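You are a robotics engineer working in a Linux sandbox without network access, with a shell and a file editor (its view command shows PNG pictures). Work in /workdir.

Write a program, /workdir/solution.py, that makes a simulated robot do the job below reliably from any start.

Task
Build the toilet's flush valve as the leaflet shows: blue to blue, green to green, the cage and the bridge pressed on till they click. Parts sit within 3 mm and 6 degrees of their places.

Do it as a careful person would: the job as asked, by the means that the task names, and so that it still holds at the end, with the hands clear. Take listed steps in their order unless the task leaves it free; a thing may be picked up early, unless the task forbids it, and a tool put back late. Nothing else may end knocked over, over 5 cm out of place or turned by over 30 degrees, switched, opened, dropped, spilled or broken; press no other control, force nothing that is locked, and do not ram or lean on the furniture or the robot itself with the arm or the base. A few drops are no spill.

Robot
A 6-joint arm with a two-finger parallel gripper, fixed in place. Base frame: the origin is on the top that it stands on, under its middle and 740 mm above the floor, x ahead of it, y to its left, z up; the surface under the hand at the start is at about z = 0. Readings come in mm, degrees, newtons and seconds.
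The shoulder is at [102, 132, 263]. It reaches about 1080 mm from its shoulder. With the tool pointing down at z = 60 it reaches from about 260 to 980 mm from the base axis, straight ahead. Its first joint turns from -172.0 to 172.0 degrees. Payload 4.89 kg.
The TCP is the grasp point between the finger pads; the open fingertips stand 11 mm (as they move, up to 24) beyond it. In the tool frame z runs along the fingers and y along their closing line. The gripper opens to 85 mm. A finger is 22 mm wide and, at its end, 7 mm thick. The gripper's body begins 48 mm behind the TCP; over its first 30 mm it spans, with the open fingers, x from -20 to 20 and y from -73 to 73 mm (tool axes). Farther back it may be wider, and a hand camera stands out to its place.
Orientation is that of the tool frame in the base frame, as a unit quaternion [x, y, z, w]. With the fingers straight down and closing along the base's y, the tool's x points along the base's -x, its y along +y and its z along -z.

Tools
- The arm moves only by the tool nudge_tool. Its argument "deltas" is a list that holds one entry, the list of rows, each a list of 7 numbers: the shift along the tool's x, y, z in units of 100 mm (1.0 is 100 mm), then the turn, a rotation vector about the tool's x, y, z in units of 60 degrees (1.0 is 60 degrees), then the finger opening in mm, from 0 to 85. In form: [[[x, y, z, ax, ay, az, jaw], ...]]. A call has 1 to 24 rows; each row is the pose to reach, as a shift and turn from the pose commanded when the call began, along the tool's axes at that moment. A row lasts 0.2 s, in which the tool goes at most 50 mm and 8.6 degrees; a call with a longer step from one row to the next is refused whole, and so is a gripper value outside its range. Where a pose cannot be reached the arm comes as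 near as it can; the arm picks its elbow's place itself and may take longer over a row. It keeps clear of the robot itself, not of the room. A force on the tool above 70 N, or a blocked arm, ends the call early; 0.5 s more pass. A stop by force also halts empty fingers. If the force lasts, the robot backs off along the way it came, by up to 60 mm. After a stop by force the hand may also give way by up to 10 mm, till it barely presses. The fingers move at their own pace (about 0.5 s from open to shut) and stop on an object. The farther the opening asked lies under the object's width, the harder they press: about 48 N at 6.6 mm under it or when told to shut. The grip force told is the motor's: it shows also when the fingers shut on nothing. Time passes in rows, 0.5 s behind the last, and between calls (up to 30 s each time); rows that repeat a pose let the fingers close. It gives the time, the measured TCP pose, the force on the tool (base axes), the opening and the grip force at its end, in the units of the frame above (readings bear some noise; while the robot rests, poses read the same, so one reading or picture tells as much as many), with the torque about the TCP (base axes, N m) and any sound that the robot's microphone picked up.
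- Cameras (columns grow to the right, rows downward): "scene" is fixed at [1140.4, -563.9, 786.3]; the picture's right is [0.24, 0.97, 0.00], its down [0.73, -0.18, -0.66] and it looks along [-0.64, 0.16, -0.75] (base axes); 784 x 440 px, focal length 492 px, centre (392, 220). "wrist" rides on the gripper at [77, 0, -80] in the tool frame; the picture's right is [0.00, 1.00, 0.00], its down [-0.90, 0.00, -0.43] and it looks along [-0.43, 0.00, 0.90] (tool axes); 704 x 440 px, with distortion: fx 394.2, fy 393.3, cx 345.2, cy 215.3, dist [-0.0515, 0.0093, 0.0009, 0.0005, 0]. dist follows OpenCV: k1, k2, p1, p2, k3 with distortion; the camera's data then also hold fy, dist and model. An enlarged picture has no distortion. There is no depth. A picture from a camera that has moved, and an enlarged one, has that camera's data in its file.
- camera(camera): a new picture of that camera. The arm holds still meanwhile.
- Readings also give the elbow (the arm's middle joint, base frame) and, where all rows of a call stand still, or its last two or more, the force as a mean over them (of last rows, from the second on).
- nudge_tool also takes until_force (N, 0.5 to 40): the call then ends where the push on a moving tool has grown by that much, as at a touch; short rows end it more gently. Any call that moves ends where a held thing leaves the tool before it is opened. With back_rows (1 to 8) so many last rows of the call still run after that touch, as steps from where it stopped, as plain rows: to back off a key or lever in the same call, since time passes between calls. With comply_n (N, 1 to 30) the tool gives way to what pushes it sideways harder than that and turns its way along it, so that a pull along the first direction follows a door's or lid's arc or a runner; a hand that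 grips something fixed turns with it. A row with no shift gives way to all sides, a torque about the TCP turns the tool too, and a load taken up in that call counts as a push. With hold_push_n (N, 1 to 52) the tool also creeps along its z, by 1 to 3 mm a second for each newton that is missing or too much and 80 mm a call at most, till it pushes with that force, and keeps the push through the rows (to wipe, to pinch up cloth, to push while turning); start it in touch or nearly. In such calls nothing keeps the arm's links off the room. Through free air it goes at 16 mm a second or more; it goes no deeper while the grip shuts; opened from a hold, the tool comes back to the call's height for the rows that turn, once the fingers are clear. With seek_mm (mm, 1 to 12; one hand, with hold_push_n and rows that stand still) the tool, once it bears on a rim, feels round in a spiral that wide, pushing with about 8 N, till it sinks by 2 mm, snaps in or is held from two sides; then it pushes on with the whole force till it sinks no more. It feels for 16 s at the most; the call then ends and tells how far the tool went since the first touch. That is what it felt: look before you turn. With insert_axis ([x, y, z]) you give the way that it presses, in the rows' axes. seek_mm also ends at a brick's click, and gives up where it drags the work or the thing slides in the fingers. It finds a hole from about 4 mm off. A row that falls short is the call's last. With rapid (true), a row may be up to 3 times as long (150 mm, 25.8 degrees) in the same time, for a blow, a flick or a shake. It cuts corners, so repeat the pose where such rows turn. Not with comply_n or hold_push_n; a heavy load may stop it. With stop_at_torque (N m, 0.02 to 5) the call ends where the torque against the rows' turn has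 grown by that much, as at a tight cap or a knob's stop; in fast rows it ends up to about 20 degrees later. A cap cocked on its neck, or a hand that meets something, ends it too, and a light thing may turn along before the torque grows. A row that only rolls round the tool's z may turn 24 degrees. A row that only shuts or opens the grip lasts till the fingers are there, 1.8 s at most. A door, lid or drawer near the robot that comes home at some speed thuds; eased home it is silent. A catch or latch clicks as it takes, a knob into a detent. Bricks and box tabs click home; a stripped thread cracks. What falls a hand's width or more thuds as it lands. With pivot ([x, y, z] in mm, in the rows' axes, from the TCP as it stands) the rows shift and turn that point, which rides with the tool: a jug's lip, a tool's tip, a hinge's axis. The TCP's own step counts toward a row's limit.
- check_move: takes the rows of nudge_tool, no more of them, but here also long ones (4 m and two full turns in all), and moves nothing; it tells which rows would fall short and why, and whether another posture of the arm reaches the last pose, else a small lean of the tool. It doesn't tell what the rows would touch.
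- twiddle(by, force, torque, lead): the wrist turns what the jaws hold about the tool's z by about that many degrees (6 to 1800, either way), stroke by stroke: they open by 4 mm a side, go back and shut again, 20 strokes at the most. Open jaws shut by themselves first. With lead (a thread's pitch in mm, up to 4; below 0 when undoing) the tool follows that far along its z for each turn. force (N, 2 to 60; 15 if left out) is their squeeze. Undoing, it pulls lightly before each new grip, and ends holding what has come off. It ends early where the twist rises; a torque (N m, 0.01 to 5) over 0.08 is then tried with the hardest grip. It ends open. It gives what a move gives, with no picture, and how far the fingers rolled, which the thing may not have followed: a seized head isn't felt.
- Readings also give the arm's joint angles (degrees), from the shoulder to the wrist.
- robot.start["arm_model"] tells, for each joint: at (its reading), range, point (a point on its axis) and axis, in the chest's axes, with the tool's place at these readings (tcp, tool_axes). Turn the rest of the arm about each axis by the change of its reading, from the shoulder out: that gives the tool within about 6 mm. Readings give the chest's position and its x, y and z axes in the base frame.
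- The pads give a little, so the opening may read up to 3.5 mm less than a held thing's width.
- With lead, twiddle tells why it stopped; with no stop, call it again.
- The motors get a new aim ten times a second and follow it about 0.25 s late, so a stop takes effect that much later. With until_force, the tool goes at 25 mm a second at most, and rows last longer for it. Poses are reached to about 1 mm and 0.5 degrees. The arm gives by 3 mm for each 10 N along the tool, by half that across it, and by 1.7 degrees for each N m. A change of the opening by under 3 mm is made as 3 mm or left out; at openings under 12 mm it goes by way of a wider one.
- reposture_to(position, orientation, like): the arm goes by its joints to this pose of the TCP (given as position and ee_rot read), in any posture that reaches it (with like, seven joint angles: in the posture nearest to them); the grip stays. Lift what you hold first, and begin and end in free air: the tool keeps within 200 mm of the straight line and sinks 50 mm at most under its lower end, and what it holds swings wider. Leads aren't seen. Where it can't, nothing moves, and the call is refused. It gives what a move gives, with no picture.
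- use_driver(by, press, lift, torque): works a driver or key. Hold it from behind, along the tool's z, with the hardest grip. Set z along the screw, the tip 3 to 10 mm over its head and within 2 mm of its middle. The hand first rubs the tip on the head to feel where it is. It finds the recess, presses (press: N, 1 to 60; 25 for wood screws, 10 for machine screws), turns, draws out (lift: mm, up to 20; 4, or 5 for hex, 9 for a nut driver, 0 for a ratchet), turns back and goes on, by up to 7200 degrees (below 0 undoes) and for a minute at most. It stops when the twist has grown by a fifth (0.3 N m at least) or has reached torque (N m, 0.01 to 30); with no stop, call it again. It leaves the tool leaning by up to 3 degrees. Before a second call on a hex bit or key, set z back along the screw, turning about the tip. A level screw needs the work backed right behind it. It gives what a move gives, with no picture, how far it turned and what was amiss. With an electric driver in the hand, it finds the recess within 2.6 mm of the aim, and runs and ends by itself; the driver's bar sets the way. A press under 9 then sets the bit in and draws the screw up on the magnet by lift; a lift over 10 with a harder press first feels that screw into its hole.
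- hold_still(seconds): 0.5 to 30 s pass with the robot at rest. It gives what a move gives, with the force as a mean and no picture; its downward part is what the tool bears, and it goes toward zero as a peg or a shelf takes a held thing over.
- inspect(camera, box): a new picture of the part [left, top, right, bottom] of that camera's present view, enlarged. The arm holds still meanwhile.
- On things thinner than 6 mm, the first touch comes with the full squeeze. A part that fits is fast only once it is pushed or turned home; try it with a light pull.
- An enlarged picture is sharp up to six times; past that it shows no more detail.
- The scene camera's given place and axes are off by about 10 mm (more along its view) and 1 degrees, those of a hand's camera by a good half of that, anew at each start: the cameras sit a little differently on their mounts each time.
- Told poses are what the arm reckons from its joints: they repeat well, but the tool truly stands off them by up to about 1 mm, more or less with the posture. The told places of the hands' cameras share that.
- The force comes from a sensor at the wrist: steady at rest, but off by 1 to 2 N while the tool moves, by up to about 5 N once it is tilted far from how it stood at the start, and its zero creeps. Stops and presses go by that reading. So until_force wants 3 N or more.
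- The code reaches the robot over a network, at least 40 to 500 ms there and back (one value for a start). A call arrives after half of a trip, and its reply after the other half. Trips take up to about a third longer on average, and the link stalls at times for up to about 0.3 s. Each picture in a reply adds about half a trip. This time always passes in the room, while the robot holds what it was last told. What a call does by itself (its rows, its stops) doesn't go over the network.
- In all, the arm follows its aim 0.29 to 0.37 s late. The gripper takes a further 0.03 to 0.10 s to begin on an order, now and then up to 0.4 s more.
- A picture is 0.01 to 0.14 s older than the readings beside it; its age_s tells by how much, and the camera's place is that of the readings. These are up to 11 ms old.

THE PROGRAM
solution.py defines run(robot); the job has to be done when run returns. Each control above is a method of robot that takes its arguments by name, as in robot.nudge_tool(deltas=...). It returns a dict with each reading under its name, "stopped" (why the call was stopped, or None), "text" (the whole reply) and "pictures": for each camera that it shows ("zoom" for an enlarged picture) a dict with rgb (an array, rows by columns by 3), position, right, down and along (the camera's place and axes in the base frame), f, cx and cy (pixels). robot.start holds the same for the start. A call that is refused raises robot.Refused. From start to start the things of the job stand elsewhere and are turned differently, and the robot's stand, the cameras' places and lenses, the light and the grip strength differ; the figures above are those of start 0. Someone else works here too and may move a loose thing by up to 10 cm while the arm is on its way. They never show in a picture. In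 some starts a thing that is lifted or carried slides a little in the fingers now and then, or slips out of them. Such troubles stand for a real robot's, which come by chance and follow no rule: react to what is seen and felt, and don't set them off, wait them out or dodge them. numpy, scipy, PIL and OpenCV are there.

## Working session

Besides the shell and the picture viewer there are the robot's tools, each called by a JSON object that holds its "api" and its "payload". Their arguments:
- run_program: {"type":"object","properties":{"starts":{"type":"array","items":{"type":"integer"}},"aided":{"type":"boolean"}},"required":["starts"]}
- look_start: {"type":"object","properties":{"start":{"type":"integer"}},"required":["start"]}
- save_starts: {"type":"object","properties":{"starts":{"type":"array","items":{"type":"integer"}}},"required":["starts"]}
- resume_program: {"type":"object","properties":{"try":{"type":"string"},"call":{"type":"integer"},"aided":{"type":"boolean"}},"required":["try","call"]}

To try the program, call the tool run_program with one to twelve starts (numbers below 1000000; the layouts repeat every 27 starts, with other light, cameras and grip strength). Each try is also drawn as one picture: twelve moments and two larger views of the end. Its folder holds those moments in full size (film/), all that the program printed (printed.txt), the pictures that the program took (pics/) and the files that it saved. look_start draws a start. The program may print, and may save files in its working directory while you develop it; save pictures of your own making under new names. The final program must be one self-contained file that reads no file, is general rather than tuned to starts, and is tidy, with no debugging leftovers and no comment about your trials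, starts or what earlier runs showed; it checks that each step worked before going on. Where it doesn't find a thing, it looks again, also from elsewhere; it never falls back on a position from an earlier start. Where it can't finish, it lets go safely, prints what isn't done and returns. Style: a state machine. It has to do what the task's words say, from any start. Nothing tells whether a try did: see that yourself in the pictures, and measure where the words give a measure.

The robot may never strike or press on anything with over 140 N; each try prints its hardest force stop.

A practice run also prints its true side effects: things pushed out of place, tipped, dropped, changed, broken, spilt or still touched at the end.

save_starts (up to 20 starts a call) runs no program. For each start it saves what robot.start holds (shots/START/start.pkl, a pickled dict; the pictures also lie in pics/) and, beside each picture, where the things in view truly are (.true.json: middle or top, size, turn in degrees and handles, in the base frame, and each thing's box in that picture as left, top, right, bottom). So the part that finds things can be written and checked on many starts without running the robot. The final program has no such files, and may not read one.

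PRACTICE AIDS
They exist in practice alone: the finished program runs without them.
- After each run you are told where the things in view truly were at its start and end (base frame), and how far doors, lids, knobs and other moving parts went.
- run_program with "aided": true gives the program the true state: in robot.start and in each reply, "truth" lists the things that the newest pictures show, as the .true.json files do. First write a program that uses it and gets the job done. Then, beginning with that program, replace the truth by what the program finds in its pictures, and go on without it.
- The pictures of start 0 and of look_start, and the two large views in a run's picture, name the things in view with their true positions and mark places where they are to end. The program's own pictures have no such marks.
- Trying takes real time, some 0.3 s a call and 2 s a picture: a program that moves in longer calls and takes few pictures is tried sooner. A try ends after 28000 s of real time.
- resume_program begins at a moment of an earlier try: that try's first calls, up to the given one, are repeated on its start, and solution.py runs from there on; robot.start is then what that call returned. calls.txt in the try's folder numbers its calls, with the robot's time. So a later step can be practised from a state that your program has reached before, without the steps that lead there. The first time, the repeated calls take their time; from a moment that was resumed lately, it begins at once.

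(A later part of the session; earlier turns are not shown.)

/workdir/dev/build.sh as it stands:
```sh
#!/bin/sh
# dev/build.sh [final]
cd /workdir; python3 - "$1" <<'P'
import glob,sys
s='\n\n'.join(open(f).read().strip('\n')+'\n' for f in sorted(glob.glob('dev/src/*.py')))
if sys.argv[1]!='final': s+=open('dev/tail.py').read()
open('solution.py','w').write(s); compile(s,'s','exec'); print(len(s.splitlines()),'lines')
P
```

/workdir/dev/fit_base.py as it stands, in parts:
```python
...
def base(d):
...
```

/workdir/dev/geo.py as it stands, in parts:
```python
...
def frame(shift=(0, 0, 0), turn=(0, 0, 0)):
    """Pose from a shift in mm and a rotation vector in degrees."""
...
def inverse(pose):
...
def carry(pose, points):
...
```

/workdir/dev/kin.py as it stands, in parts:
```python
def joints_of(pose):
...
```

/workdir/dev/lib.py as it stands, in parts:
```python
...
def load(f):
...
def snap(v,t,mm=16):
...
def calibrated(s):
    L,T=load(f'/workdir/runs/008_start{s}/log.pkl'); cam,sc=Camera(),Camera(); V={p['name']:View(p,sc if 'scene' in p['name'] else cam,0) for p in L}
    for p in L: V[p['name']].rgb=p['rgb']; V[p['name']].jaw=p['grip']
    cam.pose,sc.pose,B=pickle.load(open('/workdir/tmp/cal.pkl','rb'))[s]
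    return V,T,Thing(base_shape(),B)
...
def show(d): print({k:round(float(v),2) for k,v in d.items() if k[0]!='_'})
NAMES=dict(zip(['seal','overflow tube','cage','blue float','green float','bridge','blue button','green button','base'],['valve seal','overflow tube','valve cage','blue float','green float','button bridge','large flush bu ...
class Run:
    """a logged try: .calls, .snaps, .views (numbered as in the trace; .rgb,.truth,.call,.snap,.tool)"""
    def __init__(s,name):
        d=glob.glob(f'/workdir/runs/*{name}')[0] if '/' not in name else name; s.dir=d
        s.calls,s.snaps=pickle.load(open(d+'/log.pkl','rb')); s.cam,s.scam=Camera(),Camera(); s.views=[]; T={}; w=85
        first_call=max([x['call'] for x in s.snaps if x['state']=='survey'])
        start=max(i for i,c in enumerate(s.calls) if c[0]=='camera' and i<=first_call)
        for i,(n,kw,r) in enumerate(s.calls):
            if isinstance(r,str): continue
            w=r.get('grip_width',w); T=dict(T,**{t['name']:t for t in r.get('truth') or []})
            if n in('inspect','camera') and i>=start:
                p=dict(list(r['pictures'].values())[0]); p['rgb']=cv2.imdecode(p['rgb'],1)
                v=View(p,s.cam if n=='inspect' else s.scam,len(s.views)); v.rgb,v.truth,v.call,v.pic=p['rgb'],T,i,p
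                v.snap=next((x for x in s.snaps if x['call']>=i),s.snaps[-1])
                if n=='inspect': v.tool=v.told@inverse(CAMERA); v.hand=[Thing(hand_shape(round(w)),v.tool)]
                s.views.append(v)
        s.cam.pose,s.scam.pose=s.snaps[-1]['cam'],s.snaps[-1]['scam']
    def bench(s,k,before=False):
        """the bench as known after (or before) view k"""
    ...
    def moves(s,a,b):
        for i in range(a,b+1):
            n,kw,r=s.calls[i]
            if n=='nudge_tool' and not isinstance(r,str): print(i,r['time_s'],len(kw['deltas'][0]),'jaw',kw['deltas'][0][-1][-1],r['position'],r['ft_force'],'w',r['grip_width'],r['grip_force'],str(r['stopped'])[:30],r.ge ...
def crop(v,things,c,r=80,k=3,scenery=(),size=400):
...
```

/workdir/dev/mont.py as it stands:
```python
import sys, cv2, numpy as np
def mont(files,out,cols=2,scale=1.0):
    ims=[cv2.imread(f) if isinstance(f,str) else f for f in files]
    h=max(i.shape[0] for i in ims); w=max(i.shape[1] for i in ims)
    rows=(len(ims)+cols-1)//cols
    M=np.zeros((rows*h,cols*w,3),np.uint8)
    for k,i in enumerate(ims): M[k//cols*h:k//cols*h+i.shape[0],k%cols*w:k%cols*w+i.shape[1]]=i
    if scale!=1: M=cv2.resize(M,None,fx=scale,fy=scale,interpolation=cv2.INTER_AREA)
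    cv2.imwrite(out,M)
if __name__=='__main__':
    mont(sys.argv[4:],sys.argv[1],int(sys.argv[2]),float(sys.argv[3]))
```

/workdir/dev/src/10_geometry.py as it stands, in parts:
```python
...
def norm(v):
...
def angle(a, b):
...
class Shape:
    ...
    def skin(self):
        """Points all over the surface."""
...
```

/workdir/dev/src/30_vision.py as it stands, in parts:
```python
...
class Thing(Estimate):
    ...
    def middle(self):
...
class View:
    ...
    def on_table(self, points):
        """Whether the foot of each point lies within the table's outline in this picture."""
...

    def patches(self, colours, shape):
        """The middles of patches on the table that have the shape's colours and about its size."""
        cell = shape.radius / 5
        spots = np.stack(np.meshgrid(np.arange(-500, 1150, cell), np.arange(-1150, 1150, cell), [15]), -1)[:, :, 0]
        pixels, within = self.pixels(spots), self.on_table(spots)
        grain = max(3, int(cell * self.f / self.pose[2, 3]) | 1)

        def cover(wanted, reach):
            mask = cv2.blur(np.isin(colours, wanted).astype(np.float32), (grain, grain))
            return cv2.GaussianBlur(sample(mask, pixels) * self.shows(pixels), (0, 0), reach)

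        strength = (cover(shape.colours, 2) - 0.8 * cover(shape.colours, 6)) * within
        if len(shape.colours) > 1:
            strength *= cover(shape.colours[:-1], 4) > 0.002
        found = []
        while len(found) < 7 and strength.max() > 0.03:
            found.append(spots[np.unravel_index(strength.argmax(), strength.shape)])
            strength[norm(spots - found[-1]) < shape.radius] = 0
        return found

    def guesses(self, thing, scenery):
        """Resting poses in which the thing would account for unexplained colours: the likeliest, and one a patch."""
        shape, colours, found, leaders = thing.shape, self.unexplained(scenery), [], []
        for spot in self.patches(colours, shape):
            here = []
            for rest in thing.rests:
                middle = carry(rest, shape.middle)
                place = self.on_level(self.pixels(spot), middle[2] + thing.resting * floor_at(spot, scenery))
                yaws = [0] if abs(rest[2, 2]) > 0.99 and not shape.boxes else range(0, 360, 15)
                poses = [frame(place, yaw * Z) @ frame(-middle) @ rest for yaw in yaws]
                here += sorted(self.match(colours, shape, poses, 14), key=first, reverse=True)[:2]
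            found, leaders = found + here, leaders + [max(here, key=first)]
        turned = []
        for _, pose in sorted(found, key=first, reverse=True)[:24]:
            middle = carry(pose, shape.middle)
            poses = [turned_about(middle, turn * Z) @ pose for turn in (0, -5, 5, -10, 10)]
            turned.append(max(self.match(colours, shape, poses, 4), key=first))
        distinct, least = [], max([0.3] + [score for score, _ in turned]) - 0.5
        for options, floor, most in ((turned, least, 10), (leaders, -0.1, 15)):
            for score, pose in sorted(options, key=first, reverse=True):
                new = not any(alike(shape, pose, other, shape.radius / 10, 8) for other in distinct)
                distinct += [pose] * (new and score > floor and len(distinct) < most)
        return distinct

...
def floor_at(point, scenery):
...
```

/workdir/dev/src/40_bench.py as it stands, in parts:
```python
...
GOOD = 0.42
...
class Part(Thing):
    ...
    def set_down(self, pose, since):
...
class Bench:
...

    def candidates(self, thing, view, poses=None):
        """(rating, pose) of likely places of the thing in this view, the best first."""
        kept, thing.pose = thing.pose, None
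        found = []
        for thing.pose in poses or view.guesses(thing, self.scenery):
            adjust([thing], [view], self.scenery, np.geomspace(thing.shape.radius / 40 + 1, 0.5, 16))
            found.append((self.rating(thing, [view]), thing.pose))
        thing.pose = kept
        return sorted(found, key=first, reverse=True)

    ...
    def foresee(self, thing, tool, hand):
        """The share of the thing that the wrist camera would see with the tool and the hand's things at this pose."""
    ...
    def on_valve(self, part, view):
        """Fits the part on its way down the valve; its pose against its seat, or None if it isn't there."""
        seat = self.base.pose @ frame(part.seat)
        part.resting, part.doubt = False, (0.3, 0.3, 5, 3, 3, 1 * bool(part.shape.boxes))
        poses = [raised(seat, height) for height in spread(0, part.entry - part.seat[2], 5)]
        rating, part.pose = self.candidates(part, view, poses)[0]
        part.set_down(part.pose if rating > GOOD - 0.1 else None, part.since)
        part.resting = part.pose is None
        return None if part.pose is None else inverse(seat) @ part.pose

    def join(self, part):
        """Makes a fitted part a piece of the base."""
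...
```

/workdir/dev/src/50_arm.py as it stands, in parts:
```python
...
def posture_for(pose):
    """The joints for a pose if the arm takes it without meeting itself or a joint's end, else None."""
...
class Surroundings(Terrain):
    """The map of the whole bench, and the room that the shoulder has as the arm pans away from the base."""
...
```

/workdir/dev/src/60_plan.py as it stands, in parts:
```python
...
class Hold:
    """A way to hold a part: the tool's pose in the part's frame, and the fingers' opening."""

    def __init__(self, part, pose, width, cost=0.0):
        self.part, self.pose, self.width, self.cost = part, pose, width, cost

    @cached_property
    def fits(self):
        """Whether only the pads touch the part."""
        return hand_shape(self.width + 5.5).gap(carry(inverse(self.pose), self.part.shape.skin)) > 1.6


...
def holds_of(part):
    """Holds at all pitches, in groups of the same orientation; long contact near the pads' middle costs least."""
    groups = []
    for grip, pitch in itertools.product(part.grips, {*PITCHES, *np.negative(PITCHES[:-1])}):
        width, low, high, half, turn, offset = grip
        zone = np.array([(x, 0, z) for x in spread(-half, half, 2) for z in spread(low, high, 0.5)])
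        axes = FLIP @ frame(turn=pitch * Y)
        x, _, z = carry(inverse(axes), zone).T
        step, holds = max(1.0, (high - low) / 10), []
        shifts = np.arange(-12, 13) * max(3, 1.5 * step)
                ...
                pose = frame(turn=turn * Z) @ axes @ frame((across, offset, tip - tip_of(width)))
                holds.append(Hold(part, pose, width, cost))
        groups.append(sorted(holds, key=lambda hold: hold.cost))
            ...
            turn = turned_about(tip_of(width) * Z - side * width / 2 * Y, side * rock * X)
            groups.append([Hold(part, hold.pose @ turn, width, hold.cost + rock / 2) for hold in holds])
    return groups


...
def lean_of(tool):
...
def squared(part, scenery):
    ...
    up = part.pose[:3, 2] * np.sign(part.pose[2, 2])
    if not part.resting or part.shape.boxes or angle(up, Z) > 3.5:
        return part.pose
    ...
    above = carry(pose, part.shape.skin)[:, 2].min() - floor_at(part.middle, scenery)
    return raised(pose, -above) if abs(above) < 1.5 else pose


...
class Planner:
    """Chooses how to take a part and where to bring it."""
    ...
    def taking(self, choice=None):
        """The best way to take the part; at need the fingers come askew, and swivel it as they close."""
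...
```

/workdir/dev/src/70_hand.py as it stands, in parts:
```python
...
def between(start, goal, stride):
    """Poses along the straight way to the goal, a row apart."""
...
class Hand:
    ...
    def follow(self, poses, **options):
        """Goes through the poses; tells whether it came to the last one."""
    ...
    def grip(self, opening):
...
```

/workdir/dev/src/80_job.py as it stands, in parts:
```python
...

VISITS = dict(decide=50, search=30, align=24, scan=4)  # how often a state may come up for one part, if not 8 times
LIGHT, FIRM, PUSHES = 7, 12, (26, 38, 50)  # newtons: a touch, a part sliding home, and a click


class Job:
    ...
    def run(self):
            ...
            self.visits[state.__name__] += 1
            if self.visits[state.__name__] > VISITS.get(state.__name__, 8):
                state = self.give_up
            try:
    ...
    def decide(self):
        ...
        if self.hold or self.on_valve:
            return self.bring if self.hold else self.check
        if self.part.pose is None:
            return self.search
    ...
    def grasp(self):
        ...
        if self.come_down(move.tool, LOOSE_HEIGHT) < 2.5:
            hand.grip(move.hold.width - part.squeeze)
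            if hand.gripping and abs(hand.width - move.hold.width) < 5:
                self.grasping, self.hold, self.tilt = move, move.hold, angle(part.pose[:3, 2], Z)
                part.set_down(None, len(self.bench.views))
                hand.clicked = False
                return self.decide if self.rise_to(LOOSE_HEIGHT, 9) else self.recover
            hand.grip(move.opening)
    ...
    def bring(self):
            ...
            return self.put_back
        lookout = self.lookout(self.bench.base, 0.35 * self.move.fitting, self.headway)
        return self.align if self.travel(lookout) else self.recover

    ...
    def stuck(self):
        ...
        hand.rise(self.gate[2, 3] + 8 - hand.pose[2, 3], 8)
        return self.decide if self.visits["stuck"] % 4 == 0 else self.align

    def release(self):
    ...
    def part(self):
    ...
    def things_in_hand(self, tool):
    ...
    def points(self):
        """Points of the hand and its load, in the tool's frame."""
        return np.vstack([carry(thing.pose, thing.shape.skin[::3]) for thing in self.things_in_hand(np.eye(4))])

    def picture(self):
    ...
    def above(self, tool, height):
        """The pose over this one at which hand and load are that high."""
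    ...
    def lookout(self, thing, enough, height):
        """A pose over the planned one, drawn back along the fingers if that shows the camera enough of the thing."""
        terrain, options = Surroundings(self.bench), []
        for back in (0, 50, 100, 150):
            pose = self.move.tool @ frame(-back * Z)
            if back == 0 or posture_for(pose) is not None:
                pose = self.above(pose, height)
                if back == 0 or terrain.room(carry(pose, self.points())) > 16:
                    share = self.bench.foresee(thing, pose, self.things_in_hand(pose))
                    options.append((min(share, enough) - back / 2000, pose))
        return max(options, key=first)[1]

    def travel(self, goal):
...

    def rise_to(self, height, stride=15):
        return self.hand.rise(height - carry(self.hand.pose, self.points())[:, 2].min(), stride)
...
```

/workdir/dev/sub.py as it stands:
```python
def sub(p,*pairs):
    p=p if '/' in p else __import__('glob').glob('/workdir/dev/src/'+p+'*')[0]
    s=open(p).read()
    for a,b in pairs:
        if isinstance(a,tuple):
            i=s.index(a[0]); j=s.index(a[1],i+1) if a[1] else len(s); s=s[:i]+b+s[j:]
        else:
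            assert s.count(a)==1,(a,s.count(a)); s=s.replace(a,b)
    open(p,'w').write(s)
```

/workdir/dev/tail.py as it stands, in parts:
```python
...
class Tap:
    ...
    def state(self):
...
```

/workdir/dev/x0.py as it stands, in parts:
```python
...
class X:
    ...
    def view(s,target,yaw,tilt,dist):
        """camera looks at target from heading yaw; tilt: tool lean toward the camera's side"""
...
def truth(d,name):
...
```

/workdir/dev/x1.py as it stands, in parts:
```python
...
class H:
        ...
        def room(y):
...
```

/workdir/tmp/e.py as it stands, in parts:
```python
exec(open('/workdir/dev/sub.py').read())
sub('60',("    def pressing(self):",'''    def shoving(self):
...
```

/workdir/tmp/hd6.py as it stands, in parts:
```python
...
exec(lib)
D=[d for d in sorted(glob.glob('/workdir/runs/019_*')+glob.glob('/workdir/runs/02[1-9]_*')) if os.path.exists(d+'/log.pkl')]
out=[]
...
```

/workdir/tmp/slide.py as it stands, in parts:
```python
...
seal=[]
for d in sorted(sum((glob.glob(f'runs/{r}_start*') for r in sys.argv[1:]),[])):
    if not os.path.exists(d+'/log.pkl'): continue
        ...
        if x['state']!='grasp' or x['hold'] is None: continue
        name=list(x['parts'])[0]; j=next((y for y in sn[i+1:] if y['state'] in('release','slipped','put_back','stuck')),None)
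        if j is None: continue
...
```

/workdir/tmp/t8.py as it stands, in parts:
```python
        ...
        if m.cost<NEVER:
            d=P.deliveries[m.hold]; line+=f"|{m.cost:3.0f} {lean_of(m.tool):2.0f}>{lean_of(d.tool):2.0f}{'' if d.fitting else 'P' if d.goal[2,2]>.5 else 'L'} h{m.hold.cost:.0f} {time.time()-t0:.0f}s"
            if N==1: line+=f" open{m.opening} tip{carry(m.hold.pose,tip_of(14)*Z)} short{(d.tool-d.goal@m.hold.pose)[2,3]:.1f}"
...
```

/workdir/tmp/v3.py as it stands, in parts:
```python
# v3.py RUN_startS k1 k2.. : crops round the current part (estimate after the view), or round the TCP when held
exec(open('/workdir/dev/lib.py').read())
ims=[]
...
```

View /workdir/tmp/o.png

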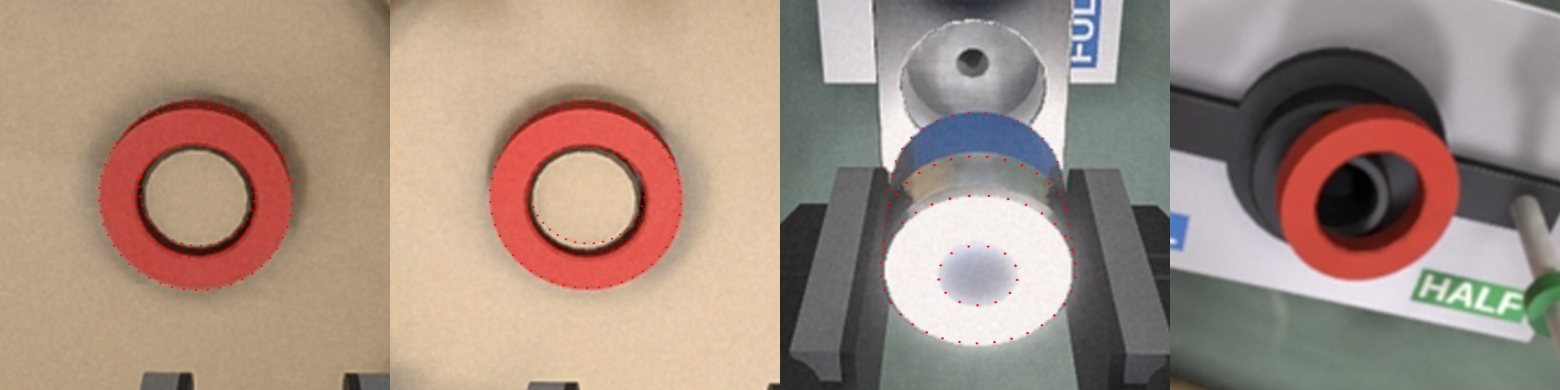

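```bash
cd /workdir && cat > tmp/bite.py <<'E'
exec(open('/workdir/dev/lib.py').read())
import os
rows=[]
for d in sorted(sum((glob.glob(f'runs/{r}_start*') for r in sys.argv[1:]),[])):
    if not os.path.exists(d+'/log.pkl'): continue
    c,sn=pickle.load(open(d+'/log.pkl','rb'))
    for i,x in enumerate(sn):
        if x['state']!='grasp' or list(x['parts'])[0]!='seal': continue
        ks=[k for k in range(sn[i-1]['call']+1,x['call']+1) if c[k][0]=='nudge_tool' and c[k][1]['deltas'][0][-1][-1]<10]
        if not ks: continue
        r=c[ks[0]][2]; t=[t for q in c[:ks[0]] for t in (q[2].get('truth') or []) if t['name']=='valve seal'][-1]
        if t['tilt']>45: continue
        j='miss' if x['hold'] is None else next((y['state'] for y in sn[i+1:] if y['state'] in('release','slipped','put_back')),'?')
        rows.append((round(t['centre'][2]+4.5-(r['position'][2]-24.1),1),j[:4],d[5:].replace('start',''),r['grip_width'],round(lean_of(x['tool'])),t['tilt']))
rows.sort()
print(' '.join(f"{b}{'' if j=='rele' else '*'+j+':'+d}{'' if l<3 else 'L'+str(l)}" for b,j,d,w,l,t in rows))
E
python3 tmp/bite.py 016 017 018 019 021 022 023 025 026; cat dev/src/50_arm.py | sed -n 62,128p
```

```text
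-0.8L24 -0.7*slip:026_302L28 0.8*miss:026_304L4 1.8 1.8 2.0 2.0 2.1*slip:016_7 2.1*slip:025_47 2.2*slip:026_304 2.3*slip:026_298 2.3*slip:026_302 2.4 2.4 2.7*slip:025_42 2.8 3.1 3.2 3.2 3.6 3.7 3.9*slip:026_304L24 4.4L11 4.5L24 4.7L24 5.1*miss:016_16L32 5.3L12 5.3L9 5.4L6 5.4L8 5.7L32 5.8 5.8 5.9 5.9L32 6.1L12 6.2L6 6.2 6.2L32 6.2 6.2L6 6.2L6 6.2L6 6.3 6.3L6 6.3*slip:016_2 6.4*miss:019_40 6.4L32 6.4 6.4 6.4*slip:025_48 6.5 6.6 6.6 6.6 6.7 6.7 6.7 6.7 6.7 6.7L6 6.7 6.7 6.7 6.8 6.8 6.9*miss:016_16 6.9 6.9 6.9 7.0 7.0L45 7.0 7.0 7.0 7.1 7.1 7.1 7.1L45 7.1L45 7.2 7.2 7.3 7.3 7.4 7.6L6 7.7L45 8.0


def underside(links):
    """Points on the lower side of the links."""
    return np.vstack([(a + np.outer(spread(0, 1, 25 / norm(b - a)), b - a))[:, None] + r * BOWL
                      for a, b, r in links]).reshape(-1, 3)


@cache
def hand_points(opening):
    """Points on the fingers' ends, and on the rest of the hand."""
    skin = hand_shape(opening).skin
    ends = skin[:, 2] > tip_of(opening) - 36
    return skin[ends], skin[~ends][::3]


class Terrain:
    """A map of how high the things reach. What is above it can come down and go up again freely."""

    def __init__(self, things, centre, reach, cell, margins):
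        self.corner, self.cell, self.margins = np.asarray(centre)[:2] - reach, cell, margins
        self.count = int(2 * reach / cell)
        heights = np.zeros((self.count, self.count), np.float32)
        for thing in things:
            points = carry(thing.pose, thing.shape.skin)
            np.maximum.at(heights, self.cells(points), points[:, 2])
        heights[[0, -1]] = heights[:, [0, -1]] = 0
        heights = cv2.morphologyEx(heights, cv2.MORPH_CLOSE, np.ones((int(4 / cell) | 1,) * 2, np.uint8))
        self.maps = []
        for margin in margins:
            steps = np.arange(-int(margin / cell), int(margin / cell) + 1) * cell
            self.maps.append(cv2.dilate(heights, (np.hypot(steps, steps[:, None]) <= margin).astype(np.uint8)))

    def cells(self, points):
        return tuple(np.clip((points[:, :2] - self.corner) / self.cell, 0, self.count - 1).astype(int).T)

    def room(self, points, headroom=None):
        """The widest margin that the points keep sideways and, unless a headroom is given, above the map."""
        cells, room = self.cells(points), 0
        for margin, heights in zip(self.margins, self.maps):
            if (points[:, 2] - heights[cells]).min() < (headroom or margin):
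                break
            room = margin
        return room


def near_terrain(things, centre):
    return Terrain(things, centre, 130, 1, (1.5, 2.3, 3.2, 4.5, 6, 9))


class Surroundings(Terrain):
    """The map of the whole bench, and the room that the shoulder has as the arm pans away from the base."""

    def __init__(self, bench, without=None):
        things = [thing for thing in bench.scenery if thing is not without]
        super().__init__(things, (300, 0), 1250, 4, (4.1, 8.1, 16.1, 32.1))
        self.pans, tall = np.arange(-120, 170, 3), np.zeros((1, 3))
        if bench.leaflet.pose is not None:
            tall = carry(bench.leaflet.pose, bench.leaflet.shape.skin[::5])
            tall = tall[(tall[:, 2] > 170) & (norm(tall - SHOULDER) < 300)]
        gaps = [HOUSING.gap(carry(inverse(frame(SHOULDER, pan * Z) @ frame(turn=-90 * X)), tall)) for pan in self.pans]
        x, y, _ = (bench.views[0].told[:3, 3] if bench.base.pose is None else bench.base.middle) - SHOULDER
        home = np.abs(self.pans - np.degrees(np.arctan2(y, x))).argmin()
        self.gaps = np.array([min(gaps[min(home, k):max(home, k) + 1] + [50]) for k in range(len(gaps))])

    def shoulder_room(self, pan):
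        return np.interp(pan, self.pans, self.gaps)
```

```bash
cd /workdir
python3 - <<'E'
exec(open('/workdir/dev/sub.py').read())
sub('30',
('''    def patches(self, colours, shape):
        """The middles of patches on the table that have the shape's colours and about its size."""
        cell = shape.radius / 5
        spots = np.stack(np.meshgrid(np.arange(-500, 1150, cell), np.arange(-1150, 1150, cell), [15]), -1)[:, :, 0]
        pixels, within = self.pixels(spots), self.on_table(spots)
        grain = max(3, int(cell * self.f / self.pose[2, 3]) | 1)
''','''    def patches(self, colours, shape, level=0):
        """The middles of patches, on the table or this far above it, with the shape's colours and about its size."""
        cell = shape.radius / 5
        spots = np.dstack(np.meshgrid(np.arange(-500, 1150, cell), np.arange(-1150, 1150, cell), [level + 15]))
        pixels, within = self.pixels(spots), self.on_table(spots)
        grain = max(3, int(cell * self.f / (self.pose[2, 3] - level)) | 1)
'''),
('''    def guesses(self, thing, scenery):''','''    def guesses(self, thing, scenery, level=0):'''),
('''        for spot in self.patches(colours, shape):
            here = []
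''','''        for spot in self.patches(colours, shape, level):
            here, floor = [], max(level, floor_at(spot, scenery) * thing.resting)
'''),
("middle[2] + thing.resting * floor_at(spot, scenery))","middle[2] + floor)"),
("        for options, floor, most in ((turned, least, 10), (leaders, -0.1, 15)):","        for options, bar, most in ((turned, least, 10), (leaders, -0.1, 15)):"),
("(new and score > floor and len(distinct) < most)","(new and score > bar and len(distinct) < most)"))
sub('40',
('''    def candidates(self, thing, view, poses=None):''','''    def candidates(self, thing, view, poses=None, level=0):'''),
("poses or view.guesses(thing, self.scenery):","poses or view.guesses(thing, self.scenery, level):"),
('''        """Fits the part on its way down the valve; its pose against its seat, or None if it isn't there."""''',
 '''        """Fits the part on its way down the valve, or astray; its pose against its seat, or None if it isn't seen."""'''),
('''        rating, part.pose = self.candidates(part, view, poses)[0]
        part.set_down(part.pose if rating > GOOD - 0.1 else None, part.since)
        part.resting = part.pose is None
''','''        best = max(self.candidates(part, view, poses)[0], (GOOD - 0.1, None), key=first) + (False,)
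        part.set_down(None, part.since)
        bar = max(GOOD + 0.08, best[0] + 0.15)
        for level in (0, part.entry - 4) if best[0] < GOOD + 0.1 else ():
            part.resting = not level
            for rating, pose in self.candidates(part, view, level=level):
                if rating > max(bar, best[0]) and norm(carry(inverse(seat) @ pose, part.shape.middle)[:2]) > 4:
                    best = rating, pose, part.resting
        part.pose, part.resting = best[1], best[2] or best[1] is None
'''))
sub('60',
('''    """A way to hold a part: the tool's pose in the part's frame, and the fingers' opening."""

    def __init__(self, part, pose, width, cost=0.0):
        self.part, self.pose, self.width, self.cost = part, pose, width, cost
''','''    """A way to hold a part: the tool's pose in the part's frame, the opening, and how far the pads reach over it."""

    def __init__(self, part, pose, width, cost=0.0, depth=0.0):
        self.part, self.pose, self.width, self.cost, self.depth = part, pose, width, cost, depth
'''),
("holds.append(Hold(part, pose, width, cost))","holds.append(Hold(part, pose, width, cost, depths.max()))"),
("[Hold(part, hold.pose @ turn, width, hold.cost + rock / 2) for hold in holds]","[Hold(part, hold.pose @ turn, width, hold.cost + rock / 2, hold.depth) for hold in holds]"),
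("angle(up, Z) > 3.5:","angle(up, Z) > 5:"),
("if abs(above) < 1.5 else pose","if above < 1.5 else pose"))
sub('80',
("VISITS = dict(decide=50, search=30, align=24, scan=4)  # how often a state may come up for one part, if not 8 times",
 "VISITS = dict(decide=90, search=30, align=40, bring=24, scan=4)  # how often a state may come up for one part, else 12"),
("VISITS.get(state.__name__, 8)","VISITS.get(state.__name__, 12)"),
("LIGHT, FIRM, PUSHES = 7, 12, (26, 38, 50)  # newtons: a touch, a part sliding home, and a click\n",
 "LIGHT, FIRM, PUSHES = 7, 12, (26, 38, 50)  # newtons: a touch, a part sliding home, and a click\nSURE_DEPTH = 6.5  # how far the pads reach over a part if they can\n"),
('''            hand.grip(move.hold.width - part.squeeze)
            if hand.gripping and abs(hand.width - move.hold.width) < 5:
                self.grasping, self.hold, self.tilt = move, move.hold, angle(part.pose[:3, 2], Z)
                part.set_down(None, len(self.bench.views))
                hand.clicked = False
''','''            hold = self.deepened(move) if move.hold.depth < SURE_DEPTH - 1.5 else move.hold
            hand.grip(hold.width - part.squeeze)
            if hand.gripping and abs(hand.width - hold.width) < 5:
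                self.grasping, self.hold, self.tilt = move, hold, angle(part.pose[:3, 2], Z)
                part.set_down(None, len(self.bench.views))
                hand.clicked, self.visits["press"], self.visits["check"] = False, 0, 0
'''),
('''        lookout = self.lookout(self.bench.base, 0.35 * self.move.fitting, self.headway)
''','''        enough = 0.7 if self.visits["stuck"] else 0.4
        lookout = self.lookout(self.bench.base, enough * self.move.fitting, self.headway)
'''),
('''        return self.decide if self.visits["stuck"] % 4 == 0 else self.align
''','''        return self.bring
'''),
('''        """Points of the hand and its load, in the tool's frame."""
        return np.vstack([carry(thing.pose, thing.shape.skin[::3]) for thing in self.things_in_hand(np.eye(4))])
''','''        """Points in the tool's frame: of the hand, and of its load as it is held and as it may yet slide."""
        points = [carry(thing.pose, thing.shape.skin[::3]) for thing in self.things_in_hand(np.eye(4))]
        return np.vstack(points + [load + 5 * self.part.sway[0] * Z for load in points[1:]])
'''),
('''        """A pose over the planned one, drawn back along the fingers if that shows the camera enough of the thing."""
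        terrain, options = Surroundings(self.bench), []
        for back in (0, 50, 100, 150):
            pose = self.move.tool @ frame(-back * Z)
            if back == 0 or posture_for(pose) is not None:
                pose = self.above(pose, height)
                if back == 0 or terrain.room(carry(pose, self.points())) > 16:
                    share = self.bench.foresee(thing, pose, self.things_in_hand(pose))
                    options.append((min(share, enough) - back / 2000, pose))
        return max(options, key=first)[1]
''','''        """A pose over the planned one, drawn back or aside if that shows the camera enough of the thing."""
        terrain, options = Surroundings(self.bench), []
        for shift in itertools.product((0, -60), [0], (0, -50, -100, -150)):
            pose = self.move.tool @ frame(shift)
            if not options or posture_for(pose) is not None:
                pose = self.above(pose, height)
                if not options or terrain.room(carry(pose, self.points())) > 16:
                    share = self.bench.foresee(thing, pose, self.things_in_hand(pose))
                    options.append((min(share, enough) - norm(shift) / 2000, pose))
        return max(options, key=first)[1]
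'''),
('''    def rise_to(self, height, stride=15):''','''    def deepened(self, move):
        """Feels on along the fingers until their tips touch, and gives the hold that they then have."""
        goal = move.tool @ frame((SURE_DEPTH - move.hold.depth) * Z)
        self.hand.follow(between(move.tool, goal, 0.6), until_force=LIGHT / 2)
        sunk = (inverse(move.tool) @ self.hand.pose)[2, 3]
        return Hold(self.part, move.hold.pose @ frame(sunk * Z), move.hold.width)

    def rise_to(self, height, stride=15):'''))
E
cat > tmp/chk3.py <<'E'
# on_valve regression on logged check views: prints those whose result changed or is far from the truth
exec(open('/workdir/dev/lib.py').read())
import os
D=[d for d in sorted(glob.glob('/workdir/runs/019_*')+glob.glob('/workdir/runs/02[1-9]_*')) if os.path.exists(d+'/log.pkl')]; n=0
for d in D[int(sys.argv[1])::int(sys.argv[2])]:
    R=Run(d)
    for k,v in enumerate(R.views):
        if v.snap['state']!='check' or v.snap['base'] is None or not v.hand: continue
        b=R.bench(k); p=b.parts[0]; t=v.truth.get(NAMES[p.name]); p.pose=b.base.pose@frame(p.seat); t0=time.time()
        off=b.on_valve(p,v); old=v.snap['parts'][p.name]; n+=1
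        if (off is None)!=(old is None) or off is not None and norm(p.middle-carry(old,p.shape.middle))>2 or off is None:
            print(d[14:].replace('_start','/'),k,p.name,'old',None if old is None else carry(old,p.shape.middle).round(),'new',None if off is None else (p.middle.round().tolist(),round(angle(p.pose[:3,2],Z)),round(float(b.rating(p,[v])),2),p.resting),'true',t['centre'],t['tilt'],f'{time.time()-t0:.0f}s',flush=True)
    del R
print(n)
E
(timeout 550 python3 tmp/chk3.py 0 2 > tmp/c0.txt 2>&1 &); timeout 550 python3 tmp/chk3.py 1 2; sleep 15; cat tmp/c0.txt
```

```text
025/48 7 seal old None new ([288.0, -452.0, 13.0], 23, 0.72, True) true [289.0, -452.0, 14.0] 26 1s
025/48 8 seal old None new ([289.0, -452.0, 13.0], 24, 0.72, True) true [289.0, -452.0, 14.0] 26 2s
025/48 9 seal old None new ([288.0, -452.0, 11.0], 12, 0.6, True) true [289.0, -452.0, 14.0] 26 1s
026/302 7 seal old None new None true [311.0, -593.0, 26.0] 29 1s
026/302 8 seal old None new ([311.0, -592.0, 25.0], 29, 0.71, True) true [311.0, -593.0, 26.0] 29 1s
026/302 9 seal old None new None true [311.0, -594.0, 26.0] 29 1s
026/302 13 seal old None new ([336.0, -555.0, 38.0], 13, 0.75, False) true [336.0, -555.0, 38.0] 14 1s
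026/302 15 seal old None new ([336.0, -555.0, 37.0], 13, 0.73, False) true [336.0, -555.0, 38.0] 14 1s
026/302 17 seal old None new ([336.0, -555.0, 38.0], 13, 0.74, False) true [336.0, -555.0, 38.0] 14 1s
026/304 12 seal old None new ([327.0, -488.0, 14.0], 2, 0.74, True) true [326.0, -488.0, 16.0] 0 1s
026/304 13 seal old None new ([326.0, -488.0, 16.0], 1, 0.73, True) true [326.0, -488.0, 16.0] 0 1s
026/304 14 seal old None new ([327.0, -488.0, 14.0], 2, 0.73, True) true [326.0, -488.0, 16.0] 0 1s
026/304 17 seal old None new ([326.0, -487.0, 15.0], 3, 0.68, True) true [325.0, -487.0, 16.0] 0 1s
026/304 18 seal old None new ([326.0, -487.0, 14.0], 2, 0.73, True) true [325.0, -487.0, 16.0] 0 1s
026/304 19 seal old None new ([326.0, -487.0, 15.0], 2, 0.71, True) true [325.0, -487.0, 16.0] 0 1s
205
185
```

```bash
cd /workdir && python3 - <<'E'
exec(open('/workdir/dev/sub.py').read())
sub('40',
(("        best = max(self.candidates(part, view, poses)[0], (GOOD - 0.1, None), key=first)","        return None if part.pose is None else inverse(seat) @ part.pose"),
'''        rating, pose = self.candidates(part, view, poses)[0]
        found = [(GOOD - 0.1, None, True), (rating, pose, False)]
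        part.set_down(None, part.since)
        for level in (0, part.entry - 4) if rating < GOOD + 0.1 else ():
            part.resting = level == 0
            for mark, pose in self.candidates(part, view, level=level):
                astray = norm(carry(inverse(seat) @ pose, part.shape.middle)[:2]) > 4
                found += [(mark, pose, part.resting)] * int(astray and mark > max(GOOD + 0.08, rating + 0.15))
        _, part.pose, part.resting = max(found, key=first)
'''))
E
cat dev/sub.py | head -20; grep -n "def on_valve" -A18 dev/src/40_bench.py
cat > tmp/pl2.py <<'E'
exec(open('/workdir/dev/lib.py').read())
R=Run('026_start302')
for k in (13,14,16):
    v=R.views[k]; b=R.bench(k); p=b.parts[0]; p.pose=b.base.pose@frame(p.seat); p.since=k; b.on_valve(p,v); print(k,p.middle,b.rating(p,[v]))
    if k==13:
        m=Planner(b,p,joints_of(v.tool)).taking(); print(m.cost,m.tool is not None and (m.tool[:3,3],lean_of(m.tool),m.opening,m.hold.depth))
    else:
        p.set_down(None,0); p.resting=False; print([(round(float(r),2),carry(q,p.shape.middle).round().tolist()) for r,q in b.candidates(p,v,level=32)[:3]])
R=Run('026_start304')
for k in (6,7):
    v=R.views[k]; b=R.bench(k); p=b.parts[0]; m=Planner(b,p,joints_of(v.tool)).taking(); print(k,m.cost,m.tool is not None and (m.tool[:3,3],lean_of(m.tool),m.opening,m.hold.depth))
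E
python3 tmp/pl2.py
```

```text
def sub(p,*pairs):
    p=p if '/' in p else __import__('glob').glob('/workdir/dev/src/'+p+'*')[0]
    s=open(p).read()
    for a,b in pairs:
        if isinstance(a,tuple):
            i=s.index(a[0]); j=s.index(a[1],i+1) if a[1] else len(s); s=s[:i]+b+s[j:]
        else:
            assert s.count(a)==1,(a,s.count(a)); s=s.replace(a,b)
    open(p,'w').write(s)
208:    def on_valve(self, part, view):
209-        """Fits the part on its way down the valve, or astray; its pose against its seat, or None if it isn't seen."""
210-        seat = self.base.pose @ frame(part.seat)
211-        part.resting, part.doubt = False, (0.3, 0.3, 5, 3, 3, 1 * bool(part.shape.boxes))
212-        poses = [raised(seat, height) for height in spread(0, part.entry - part.seat[2], 5)]
213-        rating, pose = self.candidates(part, view, poses)[0]
214-        found = [(GOOD - 0.1, None, True), (rating, pose, False)]
215-        part.set_down(None, part.since)
216-        for level in (0, part.entry - 4) if rating < GOOD + 0.1 else ():
217-            part.resting = level == 0
218-            for mark, pose in self.candidates(part, view, level=level):
219-                astray = norm(carry(inverse(seat) @ pose, part.shape.middle)[:2]) > 4
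220-                found += [(mark, pose, part.resting)] * int(astray and mark > max(GOOD + 0.08, rating + 0.15))
221-        _, part.pose, part.resting = max(found, key=first)
222-        return None if part.pose is None else inverse(seat) @ part.pose
223-
224-    def join(self, part):
225-        """Makes a fitted part a piece of the base."""
226-        self.parts.remove(part)
13 [ 336.19 -554.68   37.93] 0.7478368145238171
78.68868106759169 (array([ 328.85, -566.92,   64.12]), np.float64(7.4817899195200885), 27.2, np.float64(5.5))
14 [ 329.99 -559.38   44.5 ] 0.41199910724168387
[(0.49, [334.0, -556.0, 38.0]), (0.47, [332.0, -558.0, 43.0]), (0.46, [332.0, -559.0, 44.0])]
16 [ 330.13 -559.64   44.29] 0.3985599504914468
[(0.49, [334.0, -556.0, 37.0]), (0.47, [333.0, -558.0, 42.0]), (0.47, [333.0, -558.0, 42.0])]
6 62.427307503287565 (array([ 243.83, -387.36,   33.8 ]), np.float64(0.002666281787357707), 27.2, np.float64(3.5))
7 56.29503532323918 (array([ 239.58, -360.1 ,   33.8 ]), np.float64(0.00023661393554587004), 27.2, np.float64(3.5))
```

```bash
cd /workdir && sh dev/build.sh && awk 'length>120' solution.py | head -8 | cut -c1-80; mkdir -p keep/src027 && cp dev/src/*.py keep/src027/
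```

```text
2007 lines
        pics = {k: dict(p, rgb=cv2.imencode('.png', np.ascontiguousarray(p['rgb'
        if reply.get('stopped') or reply.get('heard'): TRACE.append(f"      #{le
                s.log.append((name, kw, 'refused ' + str(e))); TRACE.append('   
STATES = 'survey calibrate take_stock decide search scan shove approach grasp br
            TRACE[i] = (f"{tap.t:6.1f} #{len(tap.log)-1} v{len(b.views)-1} {name
                + (f" cost{m.cost:.0f} lean{lean_of(m.tool):.0f} open{m.opening}
            SNAPS.append(dict(state=name, call=len(tap.log)-1, view=len(b.views)
    off = _on(self, part, view); TRACE.append('      off ' + ('none' if off is N
```

{"api": "run_program", "payload": {"starts": [302,299,304,298,309,310,311,312], "aided": true}}

```text
start 302: the program ran to its end; ended at 510 s after 164 calls; force stops 0; side effects: none; picture: runs/027_start302/film.png
truly, at the start (base frame, mm): flush valve base middle [330.0, -560.0, 63.0], turned 15.0 degrees; valve seal middle [269.0, -382.0, 9.0], turned -86.0 degrees; overflow tube middle [282.0, -298.0, 42.0], turned 158.0 degrees; blue float middle [248.0, -832.0, 18.0], turned -88.0 degrees; green float middle [246.0, -752.0, 18.0], turned -88.0 degrees; large flush button middle [303.0, -754.0, 22.0], turned -91.0 degrees; small flush button middle [340.0, -724.0, 22.0], turned -88.0 degrees; valve cage middle [373.0, -334.0, 33.0], turned 15.0 degrees; button bridge middle [405.0, -870.0, 31.0], turned -104.0 degrees
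truly, at the end (base frame, mm): flush valve base middle [330.0, -560.0, 63.0], turned 15.0 degrees; valve seal middle [329.0, -561.0, 35.0], turned -13.0 degrees; overflow tube middle [330.0, -560.0, 64.0], turned 128.0 degrees; blue float middle [274.0, -575.0, 54.0], turned -127.0 degrees; green float middle [386.0, -545.0, 80.0], turned -70.0 degrees; large flush button middle [310.0, -566.0, 134.0], turned -88.0 degrees; small flush button middle [349.0, -555.0, 134.0], turned -88.0 degrees; valve cage middle [330.0, -560.0, 61.0], turned -51.0 degrees; button bridge middle [330.0, -560.0, 122.0], turned 15.0 degrees; flush valve leaflet middle [570.0, -550.0, 133.0], turned -90.0 degrees; valve body tray middle [317.0, -332.0, 9.0], turned -86.0 degrees; valve top tray middle [322.0, -790.0, 11.0], turned -89.0 degrees
The valve is built.

start 299: the program ran to its end; ended at 537 s after 162 calls; force stops 0; side effects: none; picture: runs/027_start299/film.png
truly, at the start (base frame, mm): flush valve base middle [258.0, -501.0, 63.0], turned -132.0 degrees; valve seal middle [262.0, -236.0, 9.0], turned -107.0 degrees; overflow tube middle [366.0, -201.0, 43.0], turned -107.0 degrees; blue float middle [332.0, -706.0, 18.0], turned -98.0 degrees; green float middle [269.0, -706.0, 18.0], turned -45.0 degrees; large flush button middle [261.0, -793.0, 22.0], turned -55.0 degrees; small flush button middle [381.0, -677.0, 22.0], turned 3.0 degrees; valve cage middle [330.0, -271.0, 33.0], turned 123.0 degrees; button bridge middle [450.0, -827.0, 32.0], turned 84.0 degrees
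truly, at the end (base frame, mm): flush valve base middle [258.0, -501.0, 63.0], turned -132.0 degrees; valve seal middle [259.0, -501.0, 35.0], turned -46.0 degrees; overflow tube middle [258.0, -501.0, 64.0], turned -111.0 degrees; blue float middle [297.0, -458.0, 54.0], turned -119.0 degrees; green float middle [220.0, -544.0, 80.0], turned -21.0 degrees; large flush button middle [272.0, -485.0, 134.0], turned -51.0 degrees; small flush button middle [245.0, -515.0, 134.0], turned 1.0 degrees; valve cage middle [258.0, -501.0, 61.0], turned -56.0 degrees; button bridge middle [258.0, -501.0, 122.0], turned -132.0 degrees; valve top tray middle [325.0, -735.0, 11.0], turned -90.0 degrees; flush valve leaflet middle [570.0, -500.0, 133.0], turned -90.0 degrees; valve body tray middle [286.0, -224.0, 9.0], turned -107.0 degrees
The valve is built.

start 304: the program ran to its end; ended at 513 s after 165 calls; force stops 0; side effects: none; picture: runs/027_start304/film.png
truly, at the start (base frame, mm): flush valve base middle [279.0, -524.0, 63.0], turned 4.0 degrees; valve seal middle [253.0, -373.0, 9.0], turned -86.0 degrees; overflow tube middle [314.0, -258.0, 42.0], turned -57.0 degrees; blue float middle [257.0, -800.0, 18.0], turned 127.0 degrees; green float middle [321.0, -741.0, 18.0], turned -20.0 degrees; large flush button middle [315.0, -837.0, 26.0], turned -91.0 degrees; small flush button middle [390.0, -790.0, 22.0], turned -172.0 degrees; valve cage middle [364.0, -370.0, 47.0], turned -86.0 degrees; button bridge middle [492.0, -822.0, 27.0], turned -160.0 degrees; valve body tray middle [300.0, -325.0, 9.0], turned -86.0 degrees; flush valve leaflet middle [572.0, -535.0, 133.0], turned -90.0 degrees; thread tape reel middle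 [462.0, 7.0, 23.0], turned -90.0 degrees; thread tape reel middle [460.0, 10.0, 8.0], turned -90.0 degrees
truly, at the end (base frame, mm): flush valve base middle [280.0, -524.0, 63.0], turned 4.0 degrees; valve seal middle [280.0, -524.0, 35.0], turned -24.0 degrees; overflow tube middle [280.0, -525.0, 64.0], turned -106.0 degrees; blue float middle [222.0, -528.0, 54.0], turned 117.0 degrees; green float middle [337.0, -520.0, 80.0], turned -66.0 degrees; large flush button middle [260.0, -525.0, 134.0], turned -84.0 degrees; small flush button middle [300.0, -523.0, 134.0], turned 179.0 degrees; valve cage middle [280.0, -524.0, 61.0], turned -99.0 degrees; button bridge middle [280.0, -524.0, 122.0], turned 4.0 degrees; flush valve leaflet middle [572.0, -535.0, 133.0], turned -90.0 degrees; valve body tray middle [301.0, -324.0, 9.0], turned -86.0 degrees; valve top tray middle [321.0, -778.0, 11.0], turned -91.0 degrees
The valve is built.

start 298: the program ran to its end; ended at 516 s after 170 calls; force stops 0; side effects: none; picture: runs/027_start298/film.png
truly, at the start (base frame, mm): flush valve base middle [145.0, -541.0, 63.0], turned -91.0 degrees; valve seal middle [171.0, -359.0, 9.0], turned -90.0 degrees; overflow tube middle [222.0, -256.0, 42.0], turned -151.0 degrees; blue float middle [150.0, -825.0, 18.0], turned -90.0 degrees; green float middle [201.0, -737.0, 18.0], turned -133.0 degrees; large flush button middle [220.0, -845.0, 26.0], turned -90.0 degrees; small flush button middle [297.0, -834.0, 22.0], turned -8.0 degrees; valve cage middle [296.0, -333.0, 33.0], turned 37.0 degrees; button bridge middle [296.0, -697.0, 31.0], turned -100.0 degrees; flush valve leaflet middle [477.0, -485.0, 133.0], turned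 -90.0 degrees; valve body tray middle [221.0, -313.0, 9.0], turned -90.0 degrees; thread tape reel middle [362.0, 7.0, 23.0], turned -90.0 degrees
truly, at the end (base frame, mm): flush valve base middle [145.0, -541.0, 63.0], turned -91.0 degrees; valve seal middle [146.0, -541.0, 35.0], turned -27.0 degrees; overflow tube middle [146.0, -541.0, 64.0], turned 171.0 degrees; blue float middle [146.0, -483.0, 54.0], turned -12.0 degrees; green float middle [145.0, -599.0, 80.0], turned -176.0 degrees; large flush button middle [145.0, -521.0, 134.0], turned -101.0 degrees; small flush button middle [145.0, -561.0, 134.0], turned -17.0 degrees; valve cage middle [145.0, -541.0, 61.0], turned -138.0 degrees; button bridge middle [145.0, -541.0, 122.0], turned -90.0 degrees; valve top tray middle [225.0, -785.0, 11.0], turned -90.0 degrees; valve body tray middle [221.0, -314.0, 9.0], turned -89.0 degrees; flush valve leaflet middle [477.0, -485.0, 133.0], turned -90.0 degrees
The valve is built.

start 309: the program ran to its end; ended at 490 s after 156 calls; force stops 0; side effects: none; picture: runs/027_start309/film.png
truly, at the start (base frame, mm): flush valve base middle [320.0, -551.0, 63.0], turned -152.0 degrees; valve seal middle [284.0, -270.0, 9.0], turned 86.0 degrees; overflow tube middle [390.0, -276.0, 43.0], turned -94.0 degrees; blue float middle [250.0, -825.0, 18.0], turned -90.0 degrees; green float middle [250.0, -745.0, 18.0], turned -90.0 degrees; large flush button middle [348.0, -743.0, 22.0], turned -93.0 degrees; small flush button middle [377.0, -809.0, 22.0], turned -66.0 degrees; valve cage middle [336.0, -366.0, 33.0], turned -50.0 degrees; button bridge middle [327.0, -921.0, 27.0], turned 14.0 degrees; flush valve leaflet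 middle [586.0, -555.0, 133.0], turned -90.0 degrees; valve body tray middle [317.0, -317.0, 9.0], turned -94.0 degrees; valve top tray middle [325.0, -785.0, 11.0], turned -90.0 degrees
truly, at the end (base frame, mm): flush valve base middle [320.0, -551.0, 63.0], turned -152.0 degrees; valve seal middle [320.0, -552.0, 35.0], turned 150.0 degrees; overflow tube middle [320.0, -551.0, 64.0], turned -133.0 degrees; blue float middle [371.0, -524.0, 54.0], turned -115.0 degrees; green float middle [270.0, -580.0, 80.0], turned -64.0 degrees; large flush button middle [338.0, -542.0, 134.0], turned -86.0 degrees; small flush button middle [303.0, -561.0, 134.0], turned -64.0 degrees; valve cage middle [320.0, -551.0, 61.0], turned 117.0 degrees; button bridge middle [320.0, -551.0, 122.0], turned -152.0 degrees; flush valve leaflet middle [586.0, -555.0, 133.0], turned -90.0 degrees; valve top tray middle [325.0, -785.0, 11.0], turned -90.0 degrees; valve body tray middle [317.0, -317.0, 9.0], turned -94.0 degrees
The valve is built.

start 310: the program ran to its end; ended at 721 s after 192 calls; force stops 0; side effects: none; picture: runs/027_start310/film.png
truly, at the start (base frame, mm): flush valve base middle [427.0, -353.0, 63.0], turned 85.0 degrees; valve seal middle [249.0, -306.0, 9.0], turned -82.0 degrees; overflow tube middle [147.0, -337.0, 42.0], turned 136.0 degrees; blue float middle [725.0, -350.0, 18.0], turned 0.0 degrees; green float middle [645.0, -350.0, 18.0], turned 0.0 degrees; large flush button middle [750.0, -194.0, 22.0], turned 163.0 degrees; small flush button middle [642.0, -288.0, 22.0], turned -129.0 degrees; valve cage middle [222.0, -240.0, 47.0], turned 9.0 degrees; button bridge middle [838.0, -213.0, 18.0], turned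 -82.0 degrees; flush valve leaflet middle [450.0, -30.0, 133.0], turned 0.0 degrees; valve top tray middle [685.0, -275.0, 11.0], turned 0.0 degrees
truly, at the end (base frame, mm): flush valve base middle [427.0, -353.0, 63.0], turned 85.0 degrees; valve seal middle [427.0, -353.0, 35.0], turned -71.0 degrees; overflow tube middle [427.0, -353.0, 64.0], turned 107.0 degrees; blue float middle [422.0, -411.0, 54.0], turned 65.0 degrees; green float middle [433.0, -295.0, 80.0], turned -16.0 degrees; large flush button middle [425.0, -373.0, 134.0], turned -136.0 degrees; small flush button middle [429.0, -334.0, 134.0], turned -57.0 degrees; valve cage middle [427.0, -353.0, 61.0], turned 54.0 degrees; button bridge middle [427.0, -353.0, 122.0], turned 85.0 degrees; flush valve leaflet middle [471.0, -41.0, 133.0], turned 1.0 degrees; valve top tray middle [685.0, -275.0, 11.0], turned 0.0 degrees; valve body tray middle [182.0, -307.0, 9.0], turned 9.0 degrees
The valve is built.

start 311: the program ran to its end; ended at 673 s after 194 calls; force stops 0; side effects: none; picture: runs/027_start311/film.png
truly, at the start (base frame, mm): flush valve base middle [241.0, -554.0, 63.0], turned 37.0 degrees; valve seal middle [303.0, -253.0, 9.0], turned -7.0 degrees; overflow tube middle [379.0, -266.0, 43.0], turned -90.0 degrees; blue float middle [247.0, -775.0, 18.0], turned 96.0 degrees; green float middle [331.0, -741.0, 18.0], turned -89.0 degrees; large flush button middle [307.0, -846.0, 26.0], turned -89.0 degrees; small flush button middle [264.0, -720.0, 22.0], turned -114.0 degrees; valve cage middle [332.0, -373.0, 33.0], turned 102.0 degrees; button bridge middle [180.0, -845.0, 32.0], turned 167.0 degrees
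truly, at the end (base frame, mm): flush valve base middle [241.0, -554.0, 63.0], turned 37.0 degrees; valve seal middle [241.0, -554.0, 35.0], turned 23.0 degrees; overflow tube middle [242.0, -554.0, 64.0], turned -117.0 degrees; blue float middle [195.0, -589.0, 54.0], turned 94.0 degrees; green float middle [288.0, -519.0, 80.0], turned -92.0 degrees; large flush button middle [225.0, -566.0, 134.0], turned -95.0 degrees; small flush button middle [257.0, -542.0, 134.0], turned -116.0 degrees; valve cage middle [241.0, -554.0, 61.0], turned -76.0 degrees; button bridge middle [241.0, -554.0, 122.0], turned 37.0 degrees; valve body tray middle [309.0, -311.0, 9.0], turned -90.0 degrees; valve top tray middle [311.0, -785.0, 11.0], turned -89.0 degrees; flush valve leaflet middle [576.0, -452.0, 133.0], turned -93.0 degrees
truly, parts that move: iron heat dial turns from 0 (shut) to 270 (open) degrees: 0 at the start, 0 to 0 on the way, 0 at the end
The valve is built.

start 312: the program ran to its end; ended at 495 s after 162 calls; force stops 0; side effects: none; picture: runs/027_start312/film.png
truly, at the start (base frame, mm): flush valve base middle [234.0, -552.0, 63.0], turned 122.0 degrees; valve seal middle [201.0, -359.0, 9.0], turned -90.0 degrees; overflow tube middle [211.0, -275.0, 42.0], turned -104.0 degrees; blue float middle [275.0, -729.0, 18.0], turned 129.0 degrees; green float middle [199.0, -780.0, 18.0], turned 65.0 degrees; large flush button middle [256.0, -854.0, 26.0], turned -88.0 degrees; small flush button middle [211.0, -730.0, 22.0], turned -28.0 degrees; valve cage middle [280.0, -353.0, 33.0], turned 133.0 degrees; button bridge middle [312.0, -903.0, 32.0], turned 89.0 degrees; flush valve leaflet middle [524.0, -536.0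, 133.0], turned -92.0 degrees; thread tape reel middle [412.0, 7.0, 23.0], turned -90.0 degrees; thread tape reel middle [410.0, 10.0, 8.0], turned -90.0 degrees; valve body tray middle [252.0, -315.0, 9.0], turned -90.0 degrees
truly, at the end (base frame, mm): flush valve base middle [234.0, -552.0, 63.0], turned 122.0 degrees; green float middle [203.0, -503.0, 80.0], turned 96.0 degrees; large flush button middle [245.0, -570.0, 134.0], turned -91.0 degrees; small flush button middle [224.0, -535.0, 134.0], turned -9.0 degrees; valve cage middle [234.0, -552.0, 61.0], turned 14.0 degrees; button bridge middle [234.0, -552.0, 122.0], turned 122.0 degrees; flush valve leaflet middle [524.0, -536.0, 133.0], turned -92.0 degrees; valve body tray middle [251.0, -314.0, 9.0], turned -90.0 degrees; valve top tray middle [259.0, -793.0, 11.0], turned -88.0 degrees
The valve is built.
```

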